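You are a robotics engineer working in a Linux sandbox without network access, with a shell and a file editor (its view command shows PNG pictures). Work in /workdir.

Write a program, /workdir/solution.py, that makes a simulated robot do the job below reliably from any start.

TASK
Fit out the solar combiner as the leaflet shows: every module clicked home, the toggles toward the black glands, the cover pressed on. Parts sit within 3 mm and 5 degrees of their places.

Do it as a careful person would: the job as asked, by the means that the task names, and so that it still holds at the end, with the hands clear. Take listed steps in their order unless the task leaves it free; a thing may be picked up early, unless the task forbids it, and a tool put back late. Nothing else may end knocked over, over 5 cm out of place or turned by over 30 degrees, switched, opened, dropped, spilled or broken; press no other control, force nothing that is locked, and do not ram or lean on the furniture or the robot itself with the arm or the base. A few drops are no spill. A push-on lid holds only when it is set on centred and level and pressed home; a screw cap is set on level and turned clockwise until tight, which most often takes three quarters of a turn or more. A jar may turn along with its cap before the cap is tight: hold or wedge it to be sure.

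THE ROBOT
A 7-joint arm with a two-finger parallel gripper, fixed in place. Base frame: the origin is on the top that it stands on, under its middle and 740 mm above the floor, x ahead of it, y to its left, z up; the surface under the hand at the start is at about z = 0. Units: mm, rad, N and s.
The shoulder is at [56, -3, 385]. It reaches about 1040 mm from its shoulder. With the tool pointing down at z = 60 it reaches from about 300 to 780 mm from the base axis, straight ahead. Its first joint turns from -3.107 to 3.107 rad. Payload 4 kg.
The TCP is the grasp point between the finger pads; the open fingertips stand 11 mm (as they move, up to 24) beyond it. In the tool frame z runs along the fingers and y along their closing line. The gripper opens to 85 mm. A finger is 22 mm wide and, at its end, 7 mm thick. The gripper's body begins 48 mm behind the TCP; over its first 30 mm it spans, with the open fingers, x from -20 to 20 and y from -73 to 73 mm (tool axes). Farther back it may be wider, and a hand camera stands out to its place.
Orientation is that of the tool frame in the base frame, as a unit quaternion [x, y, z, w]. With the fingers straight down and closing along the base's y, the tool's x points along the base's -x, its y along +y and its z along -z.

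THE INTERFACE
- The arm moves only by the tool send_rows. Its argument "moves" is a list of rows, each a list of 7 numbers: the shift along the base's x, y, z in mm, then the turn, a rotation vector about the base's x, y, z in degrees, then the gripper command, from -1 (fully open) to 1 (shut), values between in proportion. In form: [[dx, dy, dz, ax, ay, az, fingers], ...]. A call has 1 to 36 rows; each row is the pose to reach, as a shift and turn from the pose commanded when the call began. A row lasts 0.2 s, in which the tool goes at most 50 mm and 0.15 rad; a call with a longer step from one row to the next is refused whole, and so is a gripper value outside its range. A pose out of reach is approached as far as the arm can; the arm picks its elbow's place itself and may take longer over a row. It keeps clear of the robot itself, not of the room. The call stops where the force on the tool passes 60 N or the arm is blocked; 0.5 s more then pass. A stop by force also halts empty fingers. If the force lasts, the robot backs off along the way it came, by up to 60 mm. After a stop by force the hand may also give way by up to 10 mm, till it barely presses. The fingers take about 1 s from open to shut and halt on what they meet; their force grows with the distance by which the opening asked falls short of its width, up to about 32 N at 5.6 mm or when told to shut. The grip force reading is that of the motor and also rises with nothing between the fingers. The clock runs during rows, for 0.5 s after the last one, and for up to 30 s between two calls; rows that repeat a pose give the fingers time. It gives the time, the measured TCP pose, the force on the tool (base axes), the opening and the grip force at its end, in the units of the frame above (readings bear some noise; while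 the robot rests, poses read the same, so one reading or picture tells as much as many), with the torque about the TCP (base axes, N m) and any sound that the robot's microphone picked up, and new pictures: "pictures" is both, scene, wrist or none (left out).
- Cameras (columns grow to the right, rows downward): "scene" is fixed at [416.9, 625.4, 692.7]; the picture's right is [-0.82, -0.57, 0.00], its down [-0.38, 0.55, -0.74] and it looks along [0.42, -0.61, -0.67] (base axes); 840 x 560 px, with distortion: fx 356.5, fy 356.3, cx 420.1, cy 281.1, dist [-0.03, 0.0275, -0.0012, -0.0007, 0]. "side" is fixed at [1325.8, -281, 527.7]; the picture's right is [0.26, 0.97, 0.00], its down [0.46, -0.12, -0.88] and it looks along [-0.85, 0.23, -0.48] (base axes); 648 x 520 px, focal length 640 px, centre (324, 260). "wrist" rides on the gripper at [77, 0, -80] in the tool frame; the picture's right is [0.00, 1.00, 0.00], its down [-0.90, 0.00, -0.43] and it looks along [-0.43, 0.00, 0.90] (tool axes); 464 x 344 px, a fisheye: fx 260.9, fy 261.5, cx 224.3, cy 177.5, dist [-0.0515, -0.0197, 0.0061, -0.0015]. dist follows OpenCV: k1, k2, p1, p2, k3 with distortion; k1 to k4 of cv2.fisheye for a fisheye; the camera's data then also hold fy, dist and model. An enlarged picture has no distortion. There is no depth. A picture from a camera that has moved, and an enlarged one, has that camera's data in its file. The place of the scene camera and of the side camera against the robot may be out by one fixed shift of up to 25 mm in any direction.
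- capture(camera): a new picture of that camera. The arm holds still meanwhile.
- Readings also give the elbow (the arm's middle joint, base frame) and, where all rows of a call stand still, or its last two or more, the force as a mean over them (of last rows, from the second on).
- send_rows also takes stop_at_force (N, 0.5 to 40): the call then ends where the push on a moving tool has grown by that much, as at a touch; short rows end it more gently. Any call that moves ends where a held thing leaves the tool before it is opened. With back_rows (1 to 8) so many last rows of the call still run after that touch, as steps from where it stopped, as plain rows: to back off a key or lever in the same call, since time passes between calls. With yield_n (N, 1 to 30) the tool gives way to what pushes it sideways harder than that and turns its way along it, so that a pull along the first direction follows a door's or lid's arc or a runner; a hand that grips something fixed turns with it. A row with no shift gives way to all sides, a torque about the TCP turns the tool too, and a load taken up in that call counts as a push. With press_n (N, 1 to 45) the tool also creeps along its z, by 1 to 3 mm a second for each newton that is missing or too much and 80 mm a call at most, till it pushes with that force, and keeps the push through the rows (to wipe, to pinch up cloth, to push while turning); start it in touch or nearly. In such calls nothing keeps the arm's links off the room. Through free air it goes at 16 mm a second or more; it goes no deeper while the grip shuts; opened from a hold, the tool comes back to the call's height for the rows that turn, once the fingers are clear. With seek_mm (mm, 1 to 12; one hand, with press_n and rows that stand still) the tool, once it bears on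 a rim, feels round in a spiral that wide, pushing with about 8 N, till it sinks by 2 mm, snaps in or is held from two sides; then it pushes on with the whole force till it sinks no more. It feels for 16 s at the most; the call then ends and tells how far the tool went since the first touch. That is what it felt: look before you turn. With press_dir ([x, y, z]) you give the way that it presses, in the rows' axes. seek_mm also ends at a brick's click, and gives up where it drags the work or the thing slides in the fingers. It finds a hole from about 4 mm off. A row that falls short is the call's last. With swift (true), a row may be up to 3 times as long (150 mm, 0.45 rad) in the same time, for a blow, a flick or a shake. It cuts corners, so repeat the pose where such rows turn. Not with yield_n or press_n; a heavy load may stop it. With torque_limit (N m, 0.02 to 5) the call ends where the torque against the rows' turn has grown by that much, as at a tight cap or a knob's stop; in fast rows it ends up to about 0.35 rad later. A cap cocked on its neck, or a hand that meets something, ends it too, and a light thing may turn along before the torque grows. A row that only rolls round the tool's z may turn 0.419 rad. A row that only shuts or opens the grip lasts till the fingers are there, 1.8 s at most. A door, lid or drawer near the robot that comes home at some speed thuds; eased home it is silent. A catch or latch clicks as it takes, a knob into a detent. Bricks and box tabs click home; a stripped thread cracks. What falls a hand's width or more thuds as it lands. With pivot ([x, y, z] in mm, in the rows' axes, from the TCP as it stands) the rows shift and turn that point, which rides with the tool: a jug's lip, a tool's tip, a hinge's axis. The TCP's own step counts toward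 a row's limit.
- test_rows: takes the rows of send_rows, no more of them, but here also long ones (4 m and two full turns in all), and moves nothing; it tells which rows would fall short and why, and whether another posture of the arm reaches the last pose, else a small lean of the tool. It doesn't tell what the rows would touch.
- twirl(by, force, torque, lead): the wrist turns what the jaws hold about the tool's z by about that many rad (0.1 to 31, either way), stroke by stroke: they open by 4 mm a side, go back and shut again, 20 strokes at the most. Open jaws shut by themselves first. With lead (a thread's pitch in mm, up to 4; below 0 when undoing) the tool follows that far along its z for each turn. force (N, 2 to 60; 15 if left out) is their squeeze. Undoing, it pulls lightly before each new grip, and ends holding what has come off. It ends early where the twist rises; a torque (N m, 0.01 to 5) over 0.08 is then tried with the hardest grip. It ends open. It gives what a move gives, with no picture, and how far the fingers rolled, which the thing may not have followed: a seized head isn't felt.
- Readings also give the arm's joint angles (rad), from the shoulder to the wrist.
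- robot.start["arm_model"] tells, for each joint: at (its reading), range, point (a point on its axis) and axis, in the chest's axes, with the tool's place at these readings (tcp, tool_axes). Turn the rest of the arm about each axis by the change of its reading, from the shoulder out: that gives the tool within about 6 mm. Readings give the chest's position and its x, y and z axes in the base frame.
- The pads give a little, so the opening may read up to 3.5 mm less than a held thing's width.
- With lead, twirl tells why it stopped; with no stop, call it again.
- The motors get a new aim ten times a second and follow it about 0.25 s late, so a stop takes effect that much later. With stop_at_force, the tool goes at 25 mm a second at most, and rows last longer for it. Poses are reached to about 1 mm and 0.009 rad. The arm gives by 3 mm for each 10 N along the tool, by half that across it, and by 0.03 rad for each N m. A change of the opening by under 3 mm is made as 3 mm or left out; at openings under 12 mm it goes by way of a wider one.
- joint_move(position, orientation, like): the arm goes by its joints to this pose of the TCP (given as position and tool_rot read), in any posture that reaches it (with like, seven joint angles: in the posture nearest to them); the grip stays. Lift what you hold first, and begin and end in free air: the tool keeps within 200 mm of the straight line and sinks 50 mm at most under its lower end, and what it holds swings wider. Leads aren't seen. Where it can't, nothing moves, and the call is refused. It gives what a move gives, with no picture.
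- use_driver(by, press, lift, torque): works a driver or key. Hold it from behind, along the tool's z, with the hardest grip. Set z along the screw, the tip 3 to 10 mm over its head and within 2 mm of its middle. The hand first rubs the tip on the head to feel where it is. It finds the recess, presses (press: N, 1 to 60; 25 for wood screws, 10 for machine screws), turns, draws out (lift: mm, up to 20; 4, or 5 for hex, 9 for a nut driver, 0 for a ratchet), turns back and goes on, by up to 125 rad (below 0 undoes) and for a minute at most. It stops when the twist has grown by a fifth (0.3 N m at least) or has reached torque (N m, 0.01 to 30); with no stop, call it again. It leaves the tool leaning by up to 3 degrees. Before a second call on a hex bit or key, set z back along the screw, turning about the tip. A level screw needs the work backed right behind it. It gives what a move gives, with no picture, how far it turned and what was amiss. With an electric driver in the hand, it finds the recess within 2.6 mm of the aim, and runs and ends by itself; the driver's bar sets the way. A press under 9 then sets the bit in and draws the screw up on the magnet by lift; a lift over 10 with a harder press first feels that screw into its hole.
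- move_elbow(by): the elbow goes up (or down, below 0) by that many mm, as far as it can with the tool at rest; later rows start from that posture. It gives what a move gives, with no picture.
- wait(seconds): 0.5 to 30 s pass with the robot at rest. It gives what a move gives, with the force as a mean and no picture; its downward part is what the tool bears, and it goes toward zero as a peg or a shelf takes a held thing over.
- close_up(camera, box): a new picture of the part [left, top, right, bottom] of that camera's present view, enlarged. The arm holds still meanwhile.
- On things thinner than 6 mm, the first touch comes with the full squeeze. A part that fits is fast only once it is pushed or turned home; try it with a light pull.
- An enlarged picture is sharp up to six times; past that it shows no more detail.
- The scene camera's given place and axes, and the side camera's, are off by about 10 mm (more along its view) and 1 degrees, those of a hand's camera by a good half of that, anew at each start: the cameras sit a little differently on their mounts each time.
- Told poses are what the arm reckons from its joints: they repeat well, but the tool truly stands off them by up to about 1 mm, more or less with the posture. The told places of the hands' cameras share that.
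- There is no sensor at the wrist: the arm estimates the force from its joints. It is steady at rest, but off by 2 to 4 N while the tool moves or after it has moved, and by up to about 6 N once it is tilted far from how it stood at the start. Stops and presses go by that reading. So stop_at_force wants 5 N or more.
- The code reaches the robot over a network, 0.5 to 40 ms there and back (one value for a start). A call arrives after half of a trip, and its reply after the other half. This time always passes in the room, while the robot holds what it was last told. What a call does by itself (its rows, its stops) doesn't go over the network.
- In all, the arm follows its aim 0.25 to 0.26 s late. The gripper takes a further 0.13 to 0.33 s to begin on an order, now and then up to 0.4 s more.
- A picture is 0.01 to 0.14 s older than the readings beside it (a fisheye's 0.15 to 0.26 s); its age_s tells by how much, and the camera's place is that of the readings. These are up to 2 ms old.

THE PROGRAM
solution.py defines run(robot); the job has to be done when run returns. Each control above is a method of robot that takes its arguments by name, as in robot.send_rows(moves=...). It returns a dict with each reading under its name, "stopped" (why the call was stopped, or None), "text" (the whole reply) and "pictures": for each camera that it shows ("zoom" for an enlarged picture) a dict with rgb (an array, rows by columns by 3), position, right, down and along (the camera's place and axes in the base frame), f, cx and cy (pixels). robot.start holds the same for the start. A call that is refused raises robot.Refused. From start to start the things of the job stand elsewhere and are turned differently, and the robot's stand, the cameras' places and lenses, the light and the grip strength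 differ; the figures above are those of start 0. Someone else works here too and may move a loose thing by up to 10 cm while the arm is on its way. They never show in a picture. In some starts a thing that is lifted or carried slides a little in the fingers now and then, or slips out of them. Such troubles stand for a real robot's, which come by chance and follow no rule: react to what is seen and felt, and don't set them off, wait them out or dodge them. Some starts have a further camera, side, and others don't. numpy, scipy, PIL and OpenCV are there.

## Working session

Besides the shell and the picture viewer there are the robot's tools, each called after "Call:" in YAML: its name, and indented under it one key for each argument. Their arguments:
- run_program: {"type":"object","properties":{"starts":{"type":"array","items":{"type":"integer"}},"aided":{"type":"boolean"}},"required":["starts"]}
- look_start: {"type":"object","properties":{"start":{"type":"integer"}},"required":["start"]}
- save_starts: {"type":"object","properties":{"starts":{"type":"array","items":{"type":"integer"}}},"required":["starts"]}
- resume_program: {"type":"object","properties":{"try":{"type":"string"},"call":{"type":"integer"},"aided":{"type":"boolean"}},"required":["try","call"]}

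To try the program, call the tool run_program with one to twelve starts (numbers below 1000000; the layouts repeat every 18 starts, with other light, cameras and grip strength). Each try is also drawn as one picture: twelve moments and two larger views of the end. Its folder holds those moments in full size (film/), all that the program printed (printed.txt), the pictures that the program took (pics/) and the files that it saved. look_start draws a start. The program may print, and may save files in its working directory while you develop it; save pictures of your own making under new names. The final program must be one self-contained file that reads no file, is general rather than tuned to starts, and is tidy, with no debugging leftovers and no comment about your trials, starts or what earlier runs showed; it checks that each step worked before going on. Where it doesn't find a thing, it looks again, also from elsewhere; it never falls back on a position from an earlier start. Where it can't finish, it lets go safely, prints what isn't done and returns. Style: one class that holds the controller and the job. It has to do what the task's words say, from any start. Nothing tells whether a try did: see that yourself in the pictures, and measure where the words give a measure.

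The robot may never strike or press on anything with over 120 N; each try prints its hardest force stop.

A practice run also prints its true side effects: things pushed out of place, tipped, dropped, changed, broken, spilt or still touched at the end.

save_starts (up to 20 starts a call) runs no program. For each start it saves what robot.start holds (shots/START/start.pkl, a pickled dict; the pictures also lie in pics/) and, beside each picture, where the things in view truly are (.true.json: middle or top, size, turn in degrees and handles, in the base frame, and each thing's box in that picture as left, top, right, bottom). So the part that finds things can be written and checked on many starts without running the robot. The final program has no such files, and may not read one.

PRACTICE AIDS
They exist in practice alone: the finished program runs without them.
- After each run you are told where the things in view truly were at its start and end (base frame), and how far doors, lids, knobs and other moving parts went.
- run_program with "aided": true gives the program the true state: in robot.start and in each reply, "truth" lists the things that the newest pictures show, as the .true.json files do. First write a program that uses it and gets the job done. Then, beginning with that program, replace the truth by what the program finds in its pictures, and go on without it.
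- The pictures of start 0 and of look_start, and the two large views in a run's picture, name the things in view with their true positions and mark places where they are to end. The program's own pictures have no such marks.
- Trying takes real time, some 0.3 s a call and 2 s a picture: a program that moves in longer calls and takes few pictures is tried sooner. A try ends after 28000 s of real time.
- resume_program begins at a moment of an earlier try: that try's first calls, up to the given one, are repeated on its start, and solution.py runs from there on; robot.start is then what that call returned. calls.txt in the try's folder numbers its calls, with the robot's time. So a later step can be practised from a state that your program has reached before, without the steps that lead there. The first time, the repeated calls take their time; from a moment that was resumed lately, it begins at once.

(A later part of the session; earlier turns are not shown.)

```bash
cd /workdir && cat src/p2.py
```

```text
# ---------------------------------------------------------------- pictures

MARKS = ('blue', 'red', 'green')
SMALL_MARKS = {'blue': 10.0, 'red': 10.0, 'green': 10.0, 'handle': 8.0, 'gland': 4.0}
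ROUNDING = {'case': 0.5, 'label': 0.5, 'handle': 2.0, 'glass': 0.0, 'green': 0.0}
GOOD_MATCH, FAIR_MATCH = 0.6, 0.42
EITHER_WAY = ('upright', 'left', 'front', 'over')
RESTS_TO_TRY = {'breaker': tuple(RESTS)[:5], 'isolator': tuple(RESTS)[:5], 'surge base': EITHER_WAY,
                'cartridge': EITHER_WAY, 'end stop': EITHER_WAY, 'cover': ('upright',)}
KINDS_BY_COLOUR = {'vivid': ('cartridge', 'end stop'), 'white': ('breaker', 'isolator', 'surge base'),
                   'dark': ('surge base', 'cover')}
LOOKALIKES = {'breaker': [turn(z=180)], 'isolator': [turn(z=180)], 'cartridge': [turn(x=90), turn(x=180), turn(x=-90)]}
MAP_OF = {'handle': 'dark', 'gland': 'dark', 'black': 'dark', 'orange': 'vivid', 'yellow': 'vivid', 'slate': 'case',
          'label': 'case'}


def make_view(picture):
    axes = Rotation.from_matrix(np.c_[picture['right'], picture['down'], picture['along']]).as_matrix()
    pose = frame(axes, picture['position'])
    return SimpleNamespace(image=cv2.GaussianBlur(picture['rgb'].astype(np.float32), (0, 0), 0.7),
                           pose=pose, told=pose, f=picture['f'], centre=np.array([picture['cx'], picture['cy']]),
                           size=np.array(picture['rgb'].shape[1::-1]), screens=[], maps=None, riddles=[])


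def project(view, points):
    local = apply(inv(view.pose), points)
    return view.centre + view.f * local[..., :2] / np.maximum(local[..., 2:], 1.0)


def ground(view, pixels, height):
    """Where the rays through these pixels meet a level plane."""
    pixels = np.atleast_2d(pixels)
    rays = np.c_[(pixels - view.centre) / view.f, np.ones(len(pixels))] @ view.pose[:3, :3].T
    return view.pose[:3, 3] + rays * (height - view.pose[2, 3]) / np.minimum(rays[:, 2:], -0.05)


def outline(view, parts, pose, image=None, values=itertools.repeat(1)):
    """Paints the blocks, in their order, as the view sees them."""
    image = np.zeros(view.size[::-1], np.uint8) if image is None else image
    points = apply(pose, corners(parts))
    ahead = ((points - view.pose[:3, 3]) @ view.pose[:3, 2]).min(1) > 10
    for pixels, shown, value in zip(project(view, points), ahead, values):
        if shown:
            cv2.fillConvexPoly(image, cv2.convexHull(np.round(pixels * 16).astype(np.int32)), int(value), shift=4)
    return image


def paint(view, kind, pose):
    """For each colour of a part, where the view should show it."""
    parts, colours = BLOCKS[kind], COLOURS[kind]
    names = list(dict.fromkeys(colours))
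    facing = apply(inv(pose), view.pose[:3, 3])[2] > parts[:, 0, 2]
    order = np.argsort(np.where(colours == names[0], 1, 2 * facing), kind='stable')
    labels = outline(view, parts[order], pose, values=[names.index(c) + 1 for c in colours[order]])
    return {name: labels == k + 1 for k, name in enumerate(names) if name != 'glass'}


def ramp(values, low, high):
    return np.clip((values - low) / (high - low), 0, 1)


def colour_maps(view):
    """How much each pixel looks like each colour (0 to 1), judged against the table around it."""
    if view.maps is None:
        log = np.log(view.image + 8)
        features = np.dstack([log[..., 1] - log[..., 0], log[..., 1] - log[..., 2], log[..., 1]])
        small = cv2.resize(features, (58, 58), interpolation=cv2.INTER_AREA)
        plausible = (small[..., 1] > -0.15) & (small[..., 2] > np.percentile(small[..., 2], 75) - 0.9)
        table = plausible & (small[..., 0] > np.percentile(small[..., 0][plausible], 85) - 0.1)
        for _ in range(3):
            weight = cv2.GaussianBlur(table.astype(np.float32), (0, 0), 7)[..., None]
            level = cv2.GaussianBlur(small * table[..., None], (0, 0), 7)
            level = (level + 0.01 * np.median(small[table], axis=0)) / (weight + 0.01)
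            table = plausible & (small[..., 0] > level[..., 0] - 0.05) & (small[..., 2] > level[..., 2] - 0.4)
        teal, warm, light = cv2.split(features - cv2.resize(level, tuple(view.size)))
        bare = ramp(teal, -0.045, -0.105)
        plain = ramp(warm, 0.35, 0.2) * ramp(warm, -0.3, -0.15) * ramp(teal, -0.6, -0.45)
        dark = ramp(light, -0.25, -0.6) * ramp(teal, 0.05, -0.05) * ramp(warm, 0.45, 0.3)
        vivid = ramp(warm, 0.15, 0.28)
        reddish = ramp(-features[..., 0] / np.maximum(warm, 0.1), 0.2, 0.45)
        view.maps = {
            'table': (1 - bare) * (1 - dark) * (1 - vivid) * ramp(warm, -0.3, -0.15),
            'white': bare * plain * ramp(light, -1.0, -0.6),
            'dark': np.maximum(dark, bare * plain * ramp(light, -0.05, -0.25)),
            'case': np.maximum(bare, dark),
            'slate': np.maximum(dark, bare * plain * ramp(light, 0.15, -0.15)),
            'vivid': vivid * np.maximum(bare, 1 - dark),
            'orange': vivid * reddish,
            'yellow': vivid * (1 - reddish),
            'blue': ramp(warm, -0.15, -0.3),
            'red': ramp(teal, -0.45, -0.65) * ramp(warm, 0.45, 0.3),
            'green': vivid * ramp(teal, -0.1, 0.0),
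        }
    return view.maps


def gains(view):
    """The colour maps as votes from -1 to 1; pixels behind the view's screens cast none."""
    free = np.ones(view.size[::-1], np.float32)
    for parts, pose in view.screens:
        free[outline(view, parts, pose) > 0] = 0
    return {name: (2 * value - 1).astype(np.float32) * free for name, value in colour_maps(view).items()}


def from_above(view, maps, point, span, step):
    """The maps as a camera at the same place would see them looking straight down at a point."""
    count = int(2 * span / step) | 1
    top = SimpleNamespace(pose=frame(np.diag([1.0, -1.0, -1.0]), view.pose[:3, 3]), size=np.array([count, count]),
                          f=(view.pose[2, 3] - point[2]) / step, centre=np.zeros(2))
    top.centre = count // 2 - project(top, point)
    pixels = np.stack(np.meshgrid(np.arange(count), np.arange(count)), axis=-1).reshape(-1, 2)
    source = project(view, ground(top, pixels, point[2])).astype(np.float32).reshape(count, count, 2)
    return top, {name: cv2.remap(value, source, None, cv2.INTER_LINEAR) for name, value in maps.items()}


def match(view, votes, kind, rests, point, span, step, yaws, ring=0):
    """Tries a part at every place within span of a point; gives (score, pose) for each rest and yaw, best first."""
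    radius = 0.62 * np.linalg.norm(opaque(kind)[:, 1].max(0) - opaque(kind)[:, 0].min(0)) + ring + 8
    names = {MAP_OF.get(colour, colour) for colour in COLOURS[kind] if colour != 'glass'} | {'table'}
    top, maps = from_above(view, {name: votes[name] for name in names}, point, span + radius, step)
    size, margin = [next_fast_len(int(top.size[0]), real=True)] * 2, int(span / step)
    spectra = {name: rfft2(value, size) for name, value in maps.items()}
    stamp = SimpleNamespace(pose=top.pose, f=top.f, centre=top.centre - margin, size=top.size - 2 * margin)
    found = []
    for rest in rests:
        level = point[2] if kind == 'cover' else height(kind, rest)
        centre = ground(top, top.size // 2, level)[0]
        for yaw in yaws:
            masks = paint(stamp, kind, resting(kind, rest, yaw, centre))
            layers = [(MAP_OF.get(name, name), mask, SMALL_MARKS.get(name, 1.0)) for name, mask in masks.items()]
            if ring:
                body = np.any(list(masks.values()), axis=0).astype(np.uint8)
                layers.append(('table', cv2.dilate(body, np.ones((3, 3)), iterations=round(ring / step)) > body, 2.0))
            score = irfft2(sum(spectra[name] * rfft2(np.float32(weight) * mask, size).conj()
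                               for name, mask, weight in layers), size)
            _, best, _, peak = cv2.minMaxLoc(score[:2 * margin + 1, :2 * margin + 1])
            spot = ground(top, top.size // 2 + np.array(peak) - margin, level)[0]
            found.append((best * step ** 2, resting(kind, rest, yaw, spot)))
    return sorted(found, key=lambda item: -item[0])


@lru_cache(maxsize=None)
def edges(kind):
    """A part's edges in short pieces: middles, half vectors, the two face normals, rounding, worth."""
    parts, pieces = BLOCKS[kind], []
    for (low, high), colour in zip(parts, COLOURS[kind]):
        step, worth = 14 if kind == 'box' or colour == 'glass' else 6, 0.1 if colour == 'glass' else 1.0
        for axis, ends in itertools.product(range(3), itertools.product((-1, 1), repeat=2)):
            length = high[axis] - low[axis]
            if length < 3 or colour == 'gland':
                continue
            along, first, second = np.roll(np.eye(3), -axis, axis=0) * [[1], [ends[0]], [ends[1]]]
            count = int(np.ceil(length / step))
            for k in range(count):
                point = (low + high) / 2 + (high - low) * ((first + second) / 2 + along * ((k + 0.5) / count - 0.5))
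                probes = point + 0.04 * np.array([first + second, first - second, second - first])
                filled = inside(probes, parts)
                if not filled.any() or (filled[0] and filled.sum() == 2):
                    rounding = 0 if filled.any() else ROUNDING.get(colour, 0.8)
                    pieces.append((point, along * length / count / 2, first, second, rounding, worth))
    return [np.array(column) for column in zip(*pieces)]


def hidden(points, eye, parts):
    """Which points are screened from the eye by the blocks, all in one frame."""
    ray = eye - points
    ray = np.where(abs(ray) < 1e-9, 1e-9, ray)[:, None]
    first, second = (parts[:, 0] + 0.02 - points[:, None]) / ray, (parts[:, 1] - 0.02 - points[:, None]) / ray
    enter, leave = np.minimum(first, second).max(2), np.maximum(first, second).min(2)
    return ((enter < leave) & (leave > 1e-4) & (enter < 1)).any(1)


def unscreened(view, points, others, border=2):
    """Which points are in the picture and not behind its screens or the other things."""
    pixels = project(view, points)
    seen = (pixels > border).all(1) & (pixels < view.size - 1 - border).all(1)
    for parts, place in [*view.screens, *others]:
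        seen[seen] = ~hidden(apply(inv(place), points[seen]), apply(inv(place), view.pose[:3, 3]), parts)
    return seen


def trace(view, kind, pose, reach, others):
    """For each visible piece of edge, the picture's contrast across it, out to reach on both sides."""
    points, halves, first, second, rounding, worth = edges(kind)
    eye = apply(inv(pose), view.pose[:3, 3])
    world = apply(pose, points)
    pixels = project(view, world)
    run = project(view, apply(pose, points + halves)) - pixels
    seen = unscreened(view, world, [(opaque(kind), pose), *others], border=6) & (np.linalg.norm(run, axis=1) > 1.2)
    if seen.sum() < 8:
        return None
    points, halves, first, second, rounding, run = (
        column[seen] for column in (points, halves, first, second, rounding, run))
    normal = unit(np.cross(halves, points - eye))
    a, b = (normal * first).sum(1, keepdims=True), (normal * second).sum(1, keepdims=True)
    inward = np.where(a * b > 0, normal * np.sign(a + b) - first - second, -0.29 * (first + second))
    points = points + inward * rounding[:, None]
    pixels, across = project(view, apply(pose, points)), unit(run[:, ::-1] * [-1, 1])
    grain = apply(inv(view.pose) @ pose, points)[:, 2] / view.f
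    count = int(2 * max(1.5, reach / np.median(grain))) + 2
    grid = (pixels[:, None, None] + across[:, None, None] * np.arange(-count - 1, count + 2)[:, None, None] / 2
            + run[:, None, None] * np.linspace(-0.75, 0.75, 7)[:, None])
    samples = cv2.remap(view.image, grid.reshape(len(pixels), -1, 2).astype(np.float32), None, cv2.INTER_LINEAR,
                        borderMode=cv2.BORDER_REPLICATE).reshape(len(pixels), -1, 7, 3).mean(2)
    return SimpleNamespace(points=points, pixels=pixels, across=across, grain=grain, worth=worth[seen],
                           steps=np.arange(-count, count + 1) / 2,
                           contrast=np.linalg.norm(samples[:, 2:] - samples[:, :-2], axis=2))


def sweep(view, kind, pose, spread, others, axes):
    """Tries a grid of poses within the spread; gives the one with most contrast on its edges, and the grid's step."""
    pivot = frame(axes, apply(pose, middle(kind)))
    lever = np.linalg.norm(edges(kind)[0] - middle(kind), axis=1).max()
    seen = trace(view, kind, pose, 1.5 * (np.linalg.norm(spread[:3]) + lever * np.radians(max(spread[3:]))), others)
    if seen is None:
        return pose, 1.0
    moves = [pivot @ twist(unit_step) @ inv(pivot) @ pose for unit_step in np.eye(6)]
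    slopes = np.array([((project(view, apply(moved, seen.points)) - seen.pixels) * seen.across).sum(1) for moved in moves])
    extent = 1.3 * np.array(spread) * np.sqrt((slopes ** 2).mean(1))
    step = 1.0
    while np.prod(2 * (extent // step) + 1) > 8000:
        step *= 1.15
    grid = np.stack(np.meshgrid(*[np.arange(-n, n + 1) * 1.3 * s * step / max(e, 1e-9)
                                  for n, s, e in zip(extent // step, spread, extent)]), axis=-1).reshape(-1, 6)
    profile = np.sqrt(np.minimum(seen.contrast, 25))
    profile = cv2.GaussianBlur(cv2.dilate(profile, np.ones((1, int(1.5 * step) | 1))), (0, 0), step, sigmaY=0.01)
    index = np.clip(np.rint(2 * grid @ slopes).astype(int) + len(seen.steps) // 2, 0, len(seen.steps) - 1)
    score = profile[np.arange(len(profile)), index].mean(1) - 0.02 * ((grid / spread) ** 2).sum(1)
    return pivot @ twist(grid[score.argmax()]) @ inv(pivot) @ pose, step * np.median(seen.grain)


def sightings(view, kind, pose, reach, others):
    """Rows for the visible pieces of edge: the point, the plane in which the view shows it, strength, noise, worth."""
    seen = trace(view, kind, pose, reach, others)
    if seen is None:
        return np.zeros((0, 10))
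    contrast, steps = seen.contrast, seen.steps[1:-1]
    peaks = (contrast[:, 1:-1] >= contrast[:, 2:]) & (contrast[:, 1:-1] > contrast[:, :-2])
    best = (np.sqrt(contrast[:, 1:-1]) * peaks * np.exp(-(steps / steps[-1]) ** 2)).argmax(1)
    before, peak, after = (contrast[np.arange(len(best)), best + k] for k in range(3))
    offset = steps[best] + 0.25 * np.clip((before - after) / np.minimum(before - 2 * peak + after, -1e-6), -1, 1)
    found = (seen.pixels + seen.across * offset[:, None] - view.centre) / view.f
    planes = unit(np.c_[seen.across, -(seen.across * found).sum(1)]) @ view.pose[:3, :3].T
    return np.c_[seen.points, planes, planes @ view.pose[:3, 3], ramp(peak, 1.0, 10) * peaks.any(1),
                 0.12 + 0.4 * seen.grain, seen.worth]


def refine(views, kind, pose, expected, spread, others, axes, reaches):
    """Draws a part's edges onto the nearest ones in the views; gives the pose and how well they lie there (0 to 1)."""
    scale = np.r_[1, 1, 1, [np.pi / 180] * 3]
    firmness = 1 / (np.array(spread) * scale) ** 2
    for reach in reaches:
        rows = np.concatenate([sightings(view, kind, pose, reach, others) for view in views])
< truncated lines 255-370 >
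...     return np.average(colour_maps(view)[name][row[where], column[where]], weights=area[where])

    grain = np.linalg.norm(apply(pose, middle(kind)) - view.pose[:3, 3]) / view.f
    factor, marked = 1.0, False
    for colour in set(colours) - {'glass'}:
        own = shown & (colours == colour)
        if colour in MARKS:
            if area[own].sum() > 22 * max(1, grain ** 2):
                marked = bool(share(colour, own) > 0.25)
                factor *= 1.15 if marked else 0.8 * lenient
        elif area[own].sum() < 120:
            factor = 0
        elif colour == 'handle':
            around = shown & ~own & (abs(points - (0, 0, 63)) < (38, 20, 1)).all(1)
            contrast = share('dark', own) - (0 if lenient or not around.any() else share('dark', around))
            factor *= 1.25 * ramp(contrast, 0.3, 0.65)
        else:
            hue = share(MAP_OF.get(colour, colour) if lenient else colour, own)
            factor *= ramp(1 - share('table', own), 0.3, 0.7) * (0.75 + 0.25 * ramp(hue, 0.1, 0.6))
    return float(factor), marked


def thickest(view, patch):
    """The pixel deepest inside a patch, and that depth in mm."""
    depth = cv2.distanceTransform(np.pad(patch.astype(np.uint8), 1), cv2.DIST_L2, 3)[1:-1, 1:-1]
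    _, radius, _, pixel = cv2.minMaxLoc(depth)
    return pixel, radius * apply(inv(view.pose), ground(view, pixel, 20)[0])[2] / view.f


def table_in(view):
    """The part of the picture that shows the table and what is on it."""
    table = cv2.morphologyEx((colour_maps(view)['table'] > 0.7).astype(np.uint8), cv2.MORPH_OPEN, np.ones((11, 11)))
    count, labels, stats, _ = cv2.connectedComponentsWithStats(table)
    if count > 1:
        large = 1 + np.flatnonzero(stats[1:, cv2.CC_STAT_AREA] > 0.2 * stats[1:, cv2.CC_STAT_AREA].max())
        table = np.isin(labels, large).astype(np.uint8)
        cv2.fillConvexPoly(table, cv2.convexHull(cv2.findNonZero(table)), 1)
    return table


def candidates(view, votes, kinds, pixel):
    """The likeliest ways for a part of these kinds to make the patch of colour round a pixel."""
    for kind in kinds:
        level, span, ring = (70, 24, 6) if kind == 'cover' else (25, 40, 0)
        guesses = match(view, votes, kind, RESTS_TO_TRY[kind], ground(view, pixel, level)[0], span, 2.0,
                        range(0, 180, 6) if kind == 'cover' else range(0, 360, 12), ring)
        taken = []
        for score, pose in guesses:
            if score < max(300, 0.65 * guesses[0][0]):
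                break
            same_rest = [other for other in taken if other[2, :3] @ pose[2, :3] > 0.9]
            if len(same_rest) < 4 and all(np.sum(pose[:3, :3] * other[:3, :3]) < 2.85 for other in same_rest):
                taken.append(pose)
                yield kind, pose


def recheck(view, part, others):
    """A part fitted anew; where its toggle or window does not show, also in the ways that give the same outline."""
    best = own = examine(view, part.kind, part.pose, others, lenient=part.marked)
    centre = shift(*middle(part.kind))
    for twin in () if own.marked else LOOKALIKES.get(part.kind, ()):
        pose = own.pose @ centre @ twin @ inv(centre)
        rival = examine(view, part.kind, shift(z=lowest(part.kind, own.pose) - lowest(part.kind, pose)) @ pose, others)
        if rival.merit > best.merit + 0.05 and (rival.marked or not part.marked):
            best = rival
    own.marked |= part.marked
    return best


def in_place(view, part, others):
    """Whether the view shows a part at its pose, with its toggle or window where that should be."""
    seen = examine(view, part.kind, part.pose, others, lenient=True)
    return seen.merit > 0.48 and near(seen.pose, part.pose, 2.8, 4.5) and (seen.marked or part.kind not in LOOKALIKES)


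def framing(parts):
    """The middle and the radius of a picture of these parts."""
    points = np.concatenate([apply(part.pose, corners(BLOCKS[part.kind])) for part in parts]).reshape(-1, 3)
    centre = (points.min(0) + points.max(0)) / 2
    return centre, np.clip(np.linalg.norm(points - centre, axis=1).max() + 25, 80, 130)


def settle(parts, new):
    """The parts with a new one among them, unless a better match already takes up its room."""
    rivals = [part for part in parts if clearance(bulk(part), bulk(new)) < -3]
    if any(rival.merit >= new.merit + 0.15 * new.inspected for rival in rivals):
        return parts
    return [part for part in parts if part not in rivals] + [new]


def scan(view, known, standing, suspect=None):
    """The loose parts as they are now: known ones checked against the view, and new ones found in it."""
    parts, doubtful = [], []
    for k, part in enumerate(known):
        others, sure = standing + [solid(other) for other in parts + known[k + 1:]], True
        if in_sight(view, part.kind, part.pose, others) >= 0.85:
            seen = recheck(view, part, others)
            sure = part is not suspect and seen.merit > np.clip(part.merit - 0.2, GOOD_MATCH, 0.7)
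            if seen.merit < FAIR_MATCH:
                continue
            part.pose, part.merit, part.marked = seen.pose, seen.merit, seen.marked
        (parts if sure else doubtful).append(part)
    votes = gains(view)
    furniture = np.concatenate([placed(*screen) for screen in standing])
    off_table = 1 - table_in(view)
    for colour, kinds in KINDS_BY_COLOUR.items():
        tried = off_table.copy()
        for _ in range(7):
            others = standing + [solid(part) for part in parts]
            covered = covering(view, view.screens + others)
            patch = cv2.morphologyEx((votes[colour] > 0.2).astype(np.uint8), cv2.MORPH_CLOSE, np.ones((3, 3)))
            pixel, depth = thickest(view, patch > cv2.dilate(tried | covered, np.ones((3, 3))))
            if depth < 4.5:
                break
            free = {name: value * (covered == 0) for name, value in votes.items()}
            options = [examine(view, kind, pose, others, yaw_spread=7) for kind, pose in candidates(view, free, kinds, pixel)
                       if clearance(placed(BLOCKS[kind], pose), furniture) > -5 and in_sight(view, kind, pose, others) >= 0.5]
            best = max(options, key=lambda part: part.merit, default=None)
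            best = best and recheck(view, best, others)
            if best and best.merit > GOOD_MATCH and in_sight(view, best.kind, best.pose, others) >= 0.85:
                parts = settle(parts, best)
            if best not in parts:
                spot = ground(view, pixel, 20)[0]
                view.riddles.append((depth, spot))
                cv2.circle(tried, pixel, int(35 * view.f / np.linalg.norm(spot - view.pose[:3, 3])), 1, -1)
    for part in doubtful:
        for other in [other for other in parts if other.kind == part.kind and other not in known]:
            for pose in alike(other.kind, other.pose):
                if near(pose, part.pose, 4, 8):
                    part.pose, part.merit = max((part.pose, part.merit), (pose, other.merit), key=lambda fitted: fitted[1])
                    parts.remove(other)
        parts = settle(parts, part)
    return parts


# ---------------------------------------------------------------- parts that lie any old way

def strokes(view, known):
    """The straight edges in a view that the known things do not account for, as rays through their two ends."""
    red, green, blue = cv2.split(view.image)
    found = [cv2.createLineSegmentDetector(quant=1.0).detect(shade.astype(np.uint8))[0]
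             for shade in (green, 128 + (red - blue) / 2)]
    lines = np.concatenate([np.zeros((0, 2, 2)), *(each.reshape(-1, 2, 2) for each in found if each is not None)])
    explained, screens = covering(view, view.screens), [solid(part) for part in known]
    for part in known:
        points, halves = edges(part.kind)[:2]
        ends = apply(part.pose, np.stack([points - halves, points + halves], axis=1))
        pixels = project(view, ends[unscreened(view, ends.mean(1), screens)])
        cv2.polylines(explained, np.rint(pixels).astype(np.int32), False, 1, 3)
    column, row = np.clip(np.rint(np.linspace(lines[:, 0], lines[:, 1], 9)), 0, view.size - 1).astype(int).T
    lines = lines[(explained[row, column].mean(1) < 0.7) & (np.linalg.norm(lines[:, 1] - lines[:, 0], axis=1) > 10)]
    return unit(np.dstack([(lines - view.centre) / view.f, np.ones((len(lines), 2))]) @ view.pose[:3, :3].T)


def rods(views, known):
    """The edges in space on which the strokes of three or more views agree: their ends, and how sure they are."""
    each = [strokes(view, known) for view in views]
    owner = np.repeat(np.arange(len(views)), [len(rays) for rays in each])
    rays, eyes = np.concatenate(each), np.array([view.pose[:3, 3] for view in views])[owner]
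    planes, runs = unit(np.cross(rays[:, 0], rays[:, 1])), rays[:, 1] - rays[:, 0]
    levels, found, weights = (eyes * planes).sum(1), [], []
    for ray, eye, plane, own in zip(rays, eyes, planes, owner):
        ends = eye + ((levels - planes @ eye)[:, None] / (planes @ ray.T + 1e-12))[..., None] * ray
        along = np.einsum('nek,nk->ne', unit(ends - eyes[:, None] + 1e-9), runs) / (runs ** 2).sum(1)[:, None]
        shared = np.ptp(np.clip(along, -0.5, 0.5), axis=1) / np.maximum(np.ptp(along, axis=1), 1)
        mates = (owner != own) & (shared > 0.35) & (abs(ends[..., 2] - 65) < 70).all(1) & (abs(planes @ plane) < 0.995)
        agree = np.maximum(1 - (abs(ends[mates] @ planes[mates].T - levels[mates]).max(1) / 1.2) ** 2, 0)
        support = sum(agree[:, owner[mates] == k].max(1, initial=0) for k in range(len(views)))
        if support.max(initial=0) > 1.5:
            found.append(ends[mates][support.argmax()])
            weights.append(support.max() - 1)
    return np.reshape(found, (-1, 2, 3)), np.array(weights)


def trihedra(ends, weights):
    """Frames, best first, along whose axes many rods nearby run; each with a table of those rods and axes."""
    runs, middles = unit(ends[:, 1] - ends[:, 0]), ends.mean(1)
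    weights = weights * np.linalg.norm(ends[:, 1] - ends[:, 0], axis=1)
    close = np.linalg.norm(middles[:, None] - middles, axis=2) < 70
    found, taken = [], []
    for i, j in np.argwhere(np.triu(close & (abs(runs @ runs.T) < 0.12))):
        normal = unit(np.cross(runs[i], runs[j]))
        axes = np.c_[runs[i], np.cross(normal, runs[i]), normal]
        for _ in range(2):
            cosines = runs @ axes
            shares = cosines * (abs(cosines) > 0.994) * (weights * close[i] * close[j])[:, None]
            left, _, right = np.linalg.svd(runs.T @ shares + 1e-3 * axes)
            axes = left @ right
        found.append((np.sort(abs(shares).sum(0))[:2].sum(), frame(axes, (middles[i] + middles[j]) / 2), shares != 0))
    for _, pose, members in sorted(found, key=lambda item: -item[0]):
        steps = (inv(other) @ pose for other in taken)
        if not any(np.linalg.norm(step[:3, 3]) < 35 and abs(step[:3, :3]).max(0).min() > 0.995 for step in steps):
            taken.append(pose)
            yield pose, members


@lru_cache(maxsize=None)
def core(kind):
    """The middle of a part's largest opaque block, and the colour map in which it shows."""
    k = np.argmax(np.prod(BLOCKS[kind][:, 1] - BLOCKS[kind][:, 0], axis=1) * (COLOURS[kind] != 'glass'))
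    return BLOCKS[kind][k].mean(0), MAP_OF.get(COLOURS[kind][k], 'case')


def any_poses(kind, ends, weights, eyes):
    """Poses of a part, however it may lean, that bring its edges onto the rods; best first."""
    (points, halves), anchor, found = edges(kind)[:2], core(kind)[0], []
    for pose, members in itertools.islice(trihedra(ends, weights), 25):
        local = apply(inv(pose), ends)
        beads, axis, weight = map(np.array, zip(*[
            (bead, axis, weights[k]) for k, axis in np.argwhere(members)
            for bead in np.linspace(*local[k], 2 + int(np.ptp(local[k, :, axis]) / 3))]))
        for axes in QUARTER_TURNS:
            if kind == 'cover' and pose[2, :3] @ axes[:, 2] < 0.6:
                continue
            seen_from = apply(inv(pose @ frame(axes)), eyes) + anchor
            shown = np.mean([~hidden(points, eye, opaque(kind)) for eye in seen_from], axis=0)
            i, j = np.nonzero((axis[:, None] == abs(halves @ axes.T).argmax(1)) & (shown > 0.3))
            cells = np.rint((beads[i] - (points[j] - anchor) @ axes.T) / 2 + 32).astype(int)
            worth = weight[i] * np.sqrt(shown[j]) * abs(halves[j]).max(1) * ((cells >= 0) & (cells < 64)).all(1)
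            votes = np.bincount(np.clip(cells, 0, 63) @ [4096, 64, 1], worth, 64 ** 3).astype(np.float32)
            votes = uniform_filter(votes.reshape(64, 64, 64), 3)
            for _ in range(3):
                peak = np.array(np.unravel_index(votes.argmax(), votes.shape))
                found.append((votes.max(), pose @ frame(axes, 2 * (peak - 32)) @ shift(*-anchor)))
                votes[tuple(slice(max(k - 2, 0), k + 3) for k in peak)] = 0
    return [pose for _, pose in sorted(found, key=lambda item: -item[0])]


def weigh(views, kind, pose, others):
    """A part fitted to all the views at once, and rated."""
    pose, merit = refine(views, kind, pose, pose, (4, 4, 4, 5, 5, 5), others, np.eye(3), (3.5, 2, 1.2, 0.7))
    ratings = [colour_rating(view, kind, pose, others, True) for view in views if in_sight(view, kind, pose, others) > 0.2]
    factor, marked = np.mean(ratings, axis=0) if len(ratings) > len(views) / 2 else (0, 0)
    return Part(kind, pose, merit * factor * (1.1 if marked else 1), bool(marked), inspected=True)


def locate(views, kind, fixed, loose, guess):
    """The best match for a part that may lie any way on or against the fixed and the loose things; or None."""
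    known, (anchor, colour) = fixed + loose, core(kind)
    others = [solid(part) for part in known]
    firm, around = (np.concatenate([TABLE, *map(bulk, parts)]) for parts in (fixed, known))
    poses = [guess, *any_poses(kind, *rods(views, known), [view.pose[:3, 3] for view in views])]
    cores = np.array([apply(pose, anchor) for pose in poses])
    votes, tried, found = np.zeros(len(poses)), [], []
    for view in views:
        seen = unscreened(view, cores, others)
        column, row = np.rint(project(view, cores[seen])).astype(int).T
        votes[seen] += colour_maps(view)[colour][row, column] - 0.6
    for pose in itertools.compress(poses, votes > 0):
        if (len(tried) < 60 and not any(near(twin, other, 4, 8) for twin in alike(kind, pose) for other in tried)
                and clearance(placed(opaque(kind), pose), firm) > -5 and clearance(placed(BLOCKS[kind], pose), around) < 6):
            tried.append(pose)
            part = weigh(views, kind, pose, others)
            if part.merit > GOOD_MATCH and clearance(placed(opaque(kind), part.pose), firm) > -3:
                found.append(part)
    return max(found, key=lambda part: part.merit, default=None)
```

```bash
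cd /workdir && sed -n 250,375p src/p2.py
```

```text
    """Draws a part's edges onto the nearest ones in the views; gives the pose and how well they lie there (0 to 1)."""
    scale = np.r_[1, 1, 1, [np.pi / 180] * 3]
    firmness = 1 / (np.array(spread) * scale) ** 2
    for reach in reaches:
        rows = np.concatenate([sightings(view, kind, pose, reach, others) for view in views])
        if len(rows) == 0:
            return pose, 0.0
        points, planes, (levels, strength, noise, worth) = rows[:, :3], rows[:, 3:6], rows[:, 6:].T
        for _ in range(3):
            world, pivot = apply(pose, points), apply(pose, middle(kind))
            miss = (world * planes).sum(1) - levels
            weight = strength / (1 + (miss / np.maximum(noise, reach / 3)) ** 2) / (3 * noise) ** 2
            slopes = np.c_[planes @ axes, np.cross(world - pivot, planes) @ axes]
            drift = np.r_[(pivot - apply(expected, middle(kind))) @ axes,
                          rotvec(pose[:3, :3] @ expected[:3, :3].T) @ axes] * scale
            change = -np.linalg.solve(slopes.T * weight @ slopes + np.diag(firmness),
                                      slopes.T @ (weight * miss) + firmness * drift)
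            pose = frame(axes, pivot) @ twist(change / scale) @ inv(frame(axes, pivot)) @ pose
    return pose, np.average(np.exp(-0.5 * (miss / (1.5 * noise)) ** 2) * np.sqrt(strength), weights=worth)


def fit(view, kind, expected, spread, others=(), axes=np.eye(3)):
    """The pose at which a part's edges lie on those in the view, and how well they do (0 to 1).

    Spread is how far that may well be from the expected pose, along and about the axes (mm, degrees).
    """
    pose, step = sweep(view, kind, expected, spread, others, axes)
    return refine([view], kind, pose, expected, spread, others, axes, (2.0 * step + 0.5, 1.2 * step + 0.4, 0.8, 0.6))


def box_in(view, point, span, yaws):
    """The box's pose in one view, and how well its edges agree."""
    _, guess = match(view, gains(view), 'box', ['upright'], point, span, 2.5, yaws, ring=12)[0]
    pose, _ = fit(view, 'box', guess, (6, 6, 9, 0.6, 0.6, 2))
    return fit(view, 'box', pose, (2, 2, 4, 1, 1, 1))


def right_way_round(view, box):
    """How much better the pose fits than its half turn, by the label strip, the black stop and the glands."""
    def rating(pose):
        masks = paint(view, 'box', pose)
        label, stop = (np.log(view.image[masks[name]] + 8).mean() for name in ('label', 'black'))
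        return label - stop - colour_maps(view)['table'][masks['gland']].mean()
    return rating(box) - rating(box @ turn(z=180))


def calibrate(views, poses):
    """The wrist camera's true seat on its mount and the box's pose, from the box as each view shows it."""
    level = shift(*poses[0][:2, 3]) @ turn(z=heading(poses[0][:3, 0]))
    marks = corners(blocks((-70, 70, -45, 45, 5, 30)))[0]
    best = np.zeros(12)
    for spread in (2.5, 1.5, None):
        relative = [inv(view.pose) @ pose for view, pose in zip(views, poses)]

        def misses(x):
            gaps = [apply(view.told @ twist(x[:6]) @ seen, marks) - apply(level @ twist(x[6:]), marks)
                    for view, seen in zip(views, relative)]
            return np.r_[np.ravel(gaps) / 1.2, x / [8, 8, 8, 1, 1, 1, 30, 30, 0.4, 0.1, 0.1, 3]]

        best = least_squares(misses, best, loss='soft_l1').x
        mount, box = twist(best[:6]), level @ twist(best[6:])
        for view in views:
            view.pose = view.told @ mount
        if spread:
            poses = [fit(view, 'box', box, (spread, spread, spread, 0.4, 0.4, 0.4))[0] for view in views]
    return mount, box


def solid(part):
    """A part as a screen: its opaque blocks and its pose."""
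    return opaque(part.kind), part.pose


def bulk(part):
    return placed(BLOCKS[part.kind], part.pose)


def covering(view, screens):
    covered = np.zeros(view.size[::-1], np.uint8)
    for parts, pose in screens:
        outline(view, parts, pose, covered)
    return covered


def in_sight(view, kind, pose, others):
    """The share of a part's corners that are in the picture and not behind something else."""
    return unscreened(view, apply(pose, corners(opaque(kind)).reshape(-1, 3)), others).mean()


def examine(view, kind, pose, others, lenient=False, yaw_spread=4):
    """Fits a part near a pose and rates it; unless lenient, a toggle or window that fails to show rules it out."""
    pose, merit = fit(view, kind, pose, (3, 3, 1.0, 0.2, 0.2, yaw_spread), others)
    factor, marked = colour_rating(view, kind, pose, others, lenient)
    return Part(kind, pose, merit * factor * (0.85 if rest_of(pose) in ('front', 'back', 'over') else 1.0), marked)


@lru_cache(maxsize=None)
def skin(kind):
    """Points spread over a part's faces, clear of their edges: places, normals times area, and colours."""
    found = []
    for (low, high), colour in zip(BLOCKS[kind], COLOURS[kind]):
        counts = np.ceil((high - low) / (2.5 if colour in MARKS else 7))
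        ticks = [np.linspace(a + 1.3, b - 1.3, int(n)) for a, b, n in zip(low, high, counts)]
        for axis, side in itertools.product(range(3), (-1, 1)):
            face = [[(low, high)[side > 0][k]] if k == axis else ticks[k] for k in range(3)]
            areas = np.delete((high - low) / counts, axis)
            if areas.min() > 1:
                found += [(point, side * np.eye(3)[axis] * areas.prod(), colour) for point in itertools.product(*face)]
    return [np.array(column) for column in zip(*found)]


def colour_rating(view, kind, pose, others, lenient):
    """A factor for how well a part's colours show where they should, and whether its toggle or window does."""
    points, normals, colours = skin(kind)
    area = (normals * unit(apply(inv(pose), view.pose[:3, 3]) - points)).sum(1)
    shown = area > 0.22 * np.linalg.norm(normals, axis=1)
    shown[shown] = unscreened(view, apply(pose, points[shown]), [(opaque(kind), pose), *others])
    column, row = np.rint(project(view, apply(pose, points))).astype(int).T

    def share(name, where):
        return np.average(colour_maps(view)[name][row[where], column[where]], weights=area[where])

    grain = np.linalg.norm(apply(pose, middle(kind)) - view.pose[:3, 3]) / view.f
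    factor, marked = 1.0, False
    for colour in set(colours) - {'glass'}:
        own = shown & (colours == colour)
```

```bash
cd /workdir && cat src/p3.py
```

```text
# ---------------------------------------------------------------- grips

CARRY_HEIGHT = 100.0
STANDOFF = 45.0
LIFT = 50.0
TURNS_LEFT = {'upright': 0, 'left': 1, 'right': 1, 'front': 1, 'back': 1, 'over': 2}

# The grip in which a part is pushed home: where the fingertips end, and the width between them.
FITTING_GRIPS = {'breaker': ((3.5, 0, 47), 45), 'isolator': ((0, 0, 47), 45), 'surge base': ((0, 0, 24), 80),
                 'cartridge': ((3.5, 0, 24.5), 45), 'end stop': ((7.5, 0, 25.7), 45), 'cover': ((0, 0, 65), 14)}

# Other places to grip a part: the axis of closing, the middle, the width and the lowest z for the fingers.
ZONES = {
    'breaker': [(1, (0, 0, 55), 45, 44), (0, (0, 0, 42), 17.6, -99), (1, (0, 0, 26), 80, -99),
                (2, (0, 36, 22), 44, -99), (2, (0, -36, 22), 44, -99)],
    'isolator': [(1, (0, 0, 55), 45, 44), (0, (0, 0, 42), 35.6, -99), (1, (0, 0, 26), 80, -99),
                 (2, (0, 36, 22), 44, -99), (2, (0, -36, 22), 44, -99)],
    'surge base': [(1, (0, 0, 24), 80, -99), (0, (0, 0, 15), 35.6, -99), (2, (0, 31, 22), 44, -99),
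                   (2, (0, -31, 22), 44, -99)],
    'cartridge': [(1, (0, 0, 23), 45, -99), (0, (0, 0, 23), 17.7, -99), (2, (0, 0, 21), 42, -99)],
    'end stop': [(1, (0, 0, 20), 45, -99), (0, (0, 0, 20), 9, -99), (2, (0, 0, 19), 28, -99)],
    'cover': [(1, (0, 0, 72), 14, 63), (0, (0, 0, 72), 50, 63)],
}


def grip_at(tips, along, closing, width):
    """A grip as the tool's pose in the part's frame and the width between the fingers."""
    axes = np.c_[np.cross(closing, along), closing, along]
    return SimpleNamespace(pose=frame(axes, tips - along * fingertip(width)), width=width)


def fitting_grips(kind):
    tips, width = FITTING_GRIPS[kind]
    return [grip_at(np.array(tips), -UP, np.array([0, side, 0]), width) for side in (-1, 1)]


@lru_cache(maxsize=None)
def carrying_grips(kind, rest, new_rest):
    """Grips for taking a part off the table in one rest and putting it back in another, best first."""
    ups = [np.rint(RESTS[name][2, :3]) for name in (rest, new_rest)]
    body, found = placed(BLOCKS[kind], np.eye(4)), []
    for rank, (axis, centre, width, floor) in enumerate(ZONES[kind]):
        closing = np.eye(3)[axis]
        if any(up[axis] for up in ups):
            continue
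        for angle in np.arange(-65, 66, 5):
            along = turn(*(closing * angle))[:3, :3] @ -ups[0]
            tilt = max(np.degrees(np.arccos(min(-along @ up, 1))) for up in ups)
            if tilt > 65.5:
                continue
            across = 11 * np.cross(closing, along)
            for depth in (9, 1, -7):
                tips = centre + depth * along
                for up, level in [(UP, floor + 0.7)] + [(up, (corners(BLOCKS[kind]) @ up).min()) for up in ups]:
                    tips = tips + up * max(0, level + 1.5 + abs(across @ up) - tips @ up)
                grips = [grip_at(tips, along, side * closing, width) for side in (-1, 1)]
                if clearance(placed(fingers(width + 1, width + 5), grips[0].pose), body) > 0:
                    found += [(tilt + 20 * rank, grip) for grip in grips]
                    break
    return [grip for _, grip in sorted(found, key=lambda item: item[0])]


def rests_for(kind, grip, margin):
    """The rests in which a part can be set down from a grip, the handiest first."""
    rests = RESTS_TO_TRY[kind] if kind in (*ONE_WAY_ROUND, 'cover') else RESTS
    tools = {rest: resting(kind, rest, 0, (0, 0)) @ grip.pose for rest in rests}
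    return [rest for rest, tool in tools.items()
            if tool[2, 2] < -0.38 and clearance(placed(fingers(grip.width, grip.width), tool), TABLE) >= margin]


def any_grips(kind, pose, obstacles, margin):
    """Grips wherever the fingers find room on a part, however it lies; steep, firm and balanced ones first."""
    down, faces, rated = -pose[2, :3], BLOCKS[kind][~np.isin(COLOURS[kind], ('glass', *MARKS))], []
    pad = np.array(list(itertools.product(np.arange(-10, 11, 2.5), np.arange(-18.75, 0, 2.5))))
    step = np.linalg.norm(middle(kind) - faces[:, 0].min(0)) / 18
    places = step * np.array(list(itertools.product(range(-15, 16), np.arange(-12, 9, 0.6))))
    for (rank, (axis, centre, width, _)), angle in itertools.product(enumerate(ZONES[kind]), range(-60, 61, 12)):
        closing = np.eye(3)[axis]
        along = turn(*(closing * angle))[:3, :3] @ unit(down - closing * down[axis] + 1e-9)
        if along @ down < 0.45:
            continue
        plane = np.array([np.cross(closing, along), along])
        points = centre + (places[:, None] + pad) @ plane
        touch, blocked = ([inside(points + side * closing * (width / 2 + gap), faces) for side in (-1, 1)]
                          for gap in (-0.5, 1.5))
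        for place, held, free in zip(places, np.all(touch, axis=0), ~np.any(blocked, axis=(0, 2))):
            if free and held.sum() >= 4:
                arm = centre + (place + pad[held].mean(0)) @ plane - middle(kind)
                cost = (np.degrees(np.arccos(min(along @ down, 1))) + 8 * rank - 12 * np.sqrt(min(held.sum(), 40))
                        + abs(np.cross(arm, down) @ closing) + 0.3 * np.linalg.norm(arm))
                rated.append((cost, centre + place @ plane, along, closing, width))
    body = placed(BLOCKS[kind], pose)
    nearby = np.r_[TABLE, obstacles[[clearance(block[None], body, 90) < 90 for block in obstacles]]]
    for _, tips, along, closing, width in sorted(rated, key=lambda item: item[0]):
        grips = [grip_at(tips, along, side * closing, width) for side in (-1, 1)]
        hand = placed(fingers(width + 1, width + 5), pose @ grips[0].pose)
        if clearance(hand, nearby, margin + 1) >= margin and clearance(hand, body, 1) > 0:
            yield from (grip for grip in grips if clearance(placed(HAND_BODY, pose @ grip.pose), nearby, 9) > margin + 4)


def forearm(q):
    return placed(blocks((-48, 48, -55, 55, -45, FOREARM)), links(q)[1])


def raised(pose, rise):
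    """Reachable poses that are higher by the rise, and if need be nearer or farther."""
    outward = unit((pose[:3, 3] - SHOULDER) * [1, 1, 0])
    poses = (shift(*(outward * reach + UP * rise)) @ pose for reach in (0, -25, 25, -50, 50, -90, 90))
    return (higher for higher in poses if posture(higher) is not None)


def access(kind, pose, grip, obstacles, margin):
    """How the hand gets at a part in a grip and away again: its opening, a first lift and a pose above; or None."""
    tool = pose @ grip.pose
    q, standoff = posture(tool), tool @ shift(z=-STANDOFF)

    def passable(*stops):
        for stop in stops:
            there = posture(stop)
            if there is None or abs(there - q).max() > 1.0:
                return False
            body = np.r_[placed(HAND_BODY, stop), forearm(there)]
            if clearance(body, TABLE) < 5 + margin / 4 or clearance(body, obstacles) < margin + 4:
                return False
        return True

    def fits(opening, *stops):
        return all(clearance(placed(fingers(grip.width, opening), stop), obstacles) >= margin for stop in stops)

    way_in = tool, (tool + standoff) / 2, standoff
    if q is None or clearance(placed(fingers(grip.width, grip.width), tool), TABLE) < 0 or not passable(*way_in):
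        return None
    openings = (min(grip.width + spare, FULLY_OPEN) for spare in (24, 14, 8, 5))
    opening = next((opening for opening in openings if fits(opening, *way_in)), None)
    if opening is None:
        return None
    touch = min(0, clearance(placed(BLOCKS[kind], pose), obstacles)) - 0.5
    for above, lifted in itertools.product(raised(tool, CARRY_HEIGHT + 10), (shift(z=LIFT) @ tool, standoff)):
        way_out = (tool + lifted) / 2, lifted, (lifted + above) / 2, above
        if (passable((standoff + above) / 2, *way_out) and fits(opening, (standoff + above) / 2, above)
                and fits(grip.width, *way_out)
                and all(clearance(placed(BLOCKS[kind], stop @ inv(grip.pose)), obstacles) > touch for stop in way_out)):
            return SimpleNamespace(opening=opening, lifted=lifted, above=above)
    return None


def ways_to_seat(kind, pose, seat, obstacles, margin):
    """A part's poses and grips in which it can go from there straight to its seat, best first."""
    options = []
    for taken, grip in itertools.product(alike(kind, pose), fitting_grips(kind)):
        ends = [posture(place @ grip.pose) for place in (taken, seat, shift(z=CARRY_HEIGHT) @ seat)]
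        if all(q is not None for q in ends) and abs(ends[1] - ends[2]).max() < 1.0:
            options.append((abs(ends[0] - ends[1]).max(), taken, grip))
    for _, taken, grip in sorted(options, key=lambda option: option[0]):
        if access(kind, taken, grip, obstacles, margin):
            yield taken, grip


def better_rests(rest):
    return [name for name in RESTS if TURNS_LEFT[name] == TURNS_LEFT[rest] - 1]


def workable(kind, pose, seat, obstacles):
    """Whether a part at this pose could be taken a step further with room to spare."""
    rest = rest_of(pose)
    if rest == 'upright':
        return any(ways_to_seat(kind, pose, seat, obstacles, 8))
    return any(access(kind, pose, grip, obstacles, 8)
               for new_rest in better_rests(rest) for grip in carrying_grips(kind, rest, new_rest)[:4])


def stages(kind, grip, rest, spots, obstacles, q, margin):
    """Poses at free spots to put a gripped part in, those first that keep the arm's posture near q."""
    for spot in spots:
        poses = [resting(kind, rest, yaw, spot) for yaw in range(0, 360, 30)]
        poses = [(pose, posture(pose @ grip.pose)) for pose in poses]
        for pose, _ in sorted((p for p in poses if p[1] is not None), key=lambda p: abs(p[1] - q).sum()):
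            if clearance(placed(BLOCKS[kind], pose), obstacles) > 15 and access(kind, pose, grip, obstacles, margin):
                yield pose


def drags(kind, pose, obstacles):
    """Where shut fingertips can start and end a short drag on top of a part; those toward more room first."""
    points = apply(pose, skin(kind)[0][~np.isin(skin(kind)[2], MARKS)])
    spot = points[np.argmax(points[:, 2] - 0.1 * np.linalg.norm(points - points.mean(0), axis=1))]
    ways = [apply(turn(z=angle), [15, 0, -3]) for angle in range(0, 360, 30)]
    column = blocks((-1, 1, -1, 1, 0, 60))
    ways.sort(key=lambda way: 0.3 * abs(np.linalg.norm((spot + way - SHOULDER)[:2]) - 520)
              - clearance(placed(column, shift(*spot + way)), obstacles, 200))
    for way, aside, yaw in itertools.product(ways, (0, -4, 4, -8, 8), range(0, 360, 15)):
        start = shift(*spot) @ turn(z=yaw) @ DOWN @ shift(aside, 0, -fingertip(0))
        stops = shift(z=CARRY_HEIGHT + 10) @ start, shift(z=-2) @ start, shift(*way) @ start
        postures = [posture(stop) for stop in stops]
        if all(q is not None and abs(q - postures[0]).max() < 1 for q in postures) and all(
                clearance(np.r_[placed(np.r_[HAND_BODY, fingers(0, 0)], stop), forearm(q)], np.r_[TABLE, obstacles]) > 1.5
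                for stop, q in zip(stops, postures)):
            yield start, stops[2]


def compliance(q):
    """How far the tool gives under a force, in mm for each N, in a posture."""
    tip = links(q)[2][:3, 3]
    levers = np.array([links(q + 1e-3 * step)[2][:3, 3] - tip for step in np.eye(7)])
    return 0.83 * levers.T @ levers + 0.28 * np.eye(3)
```

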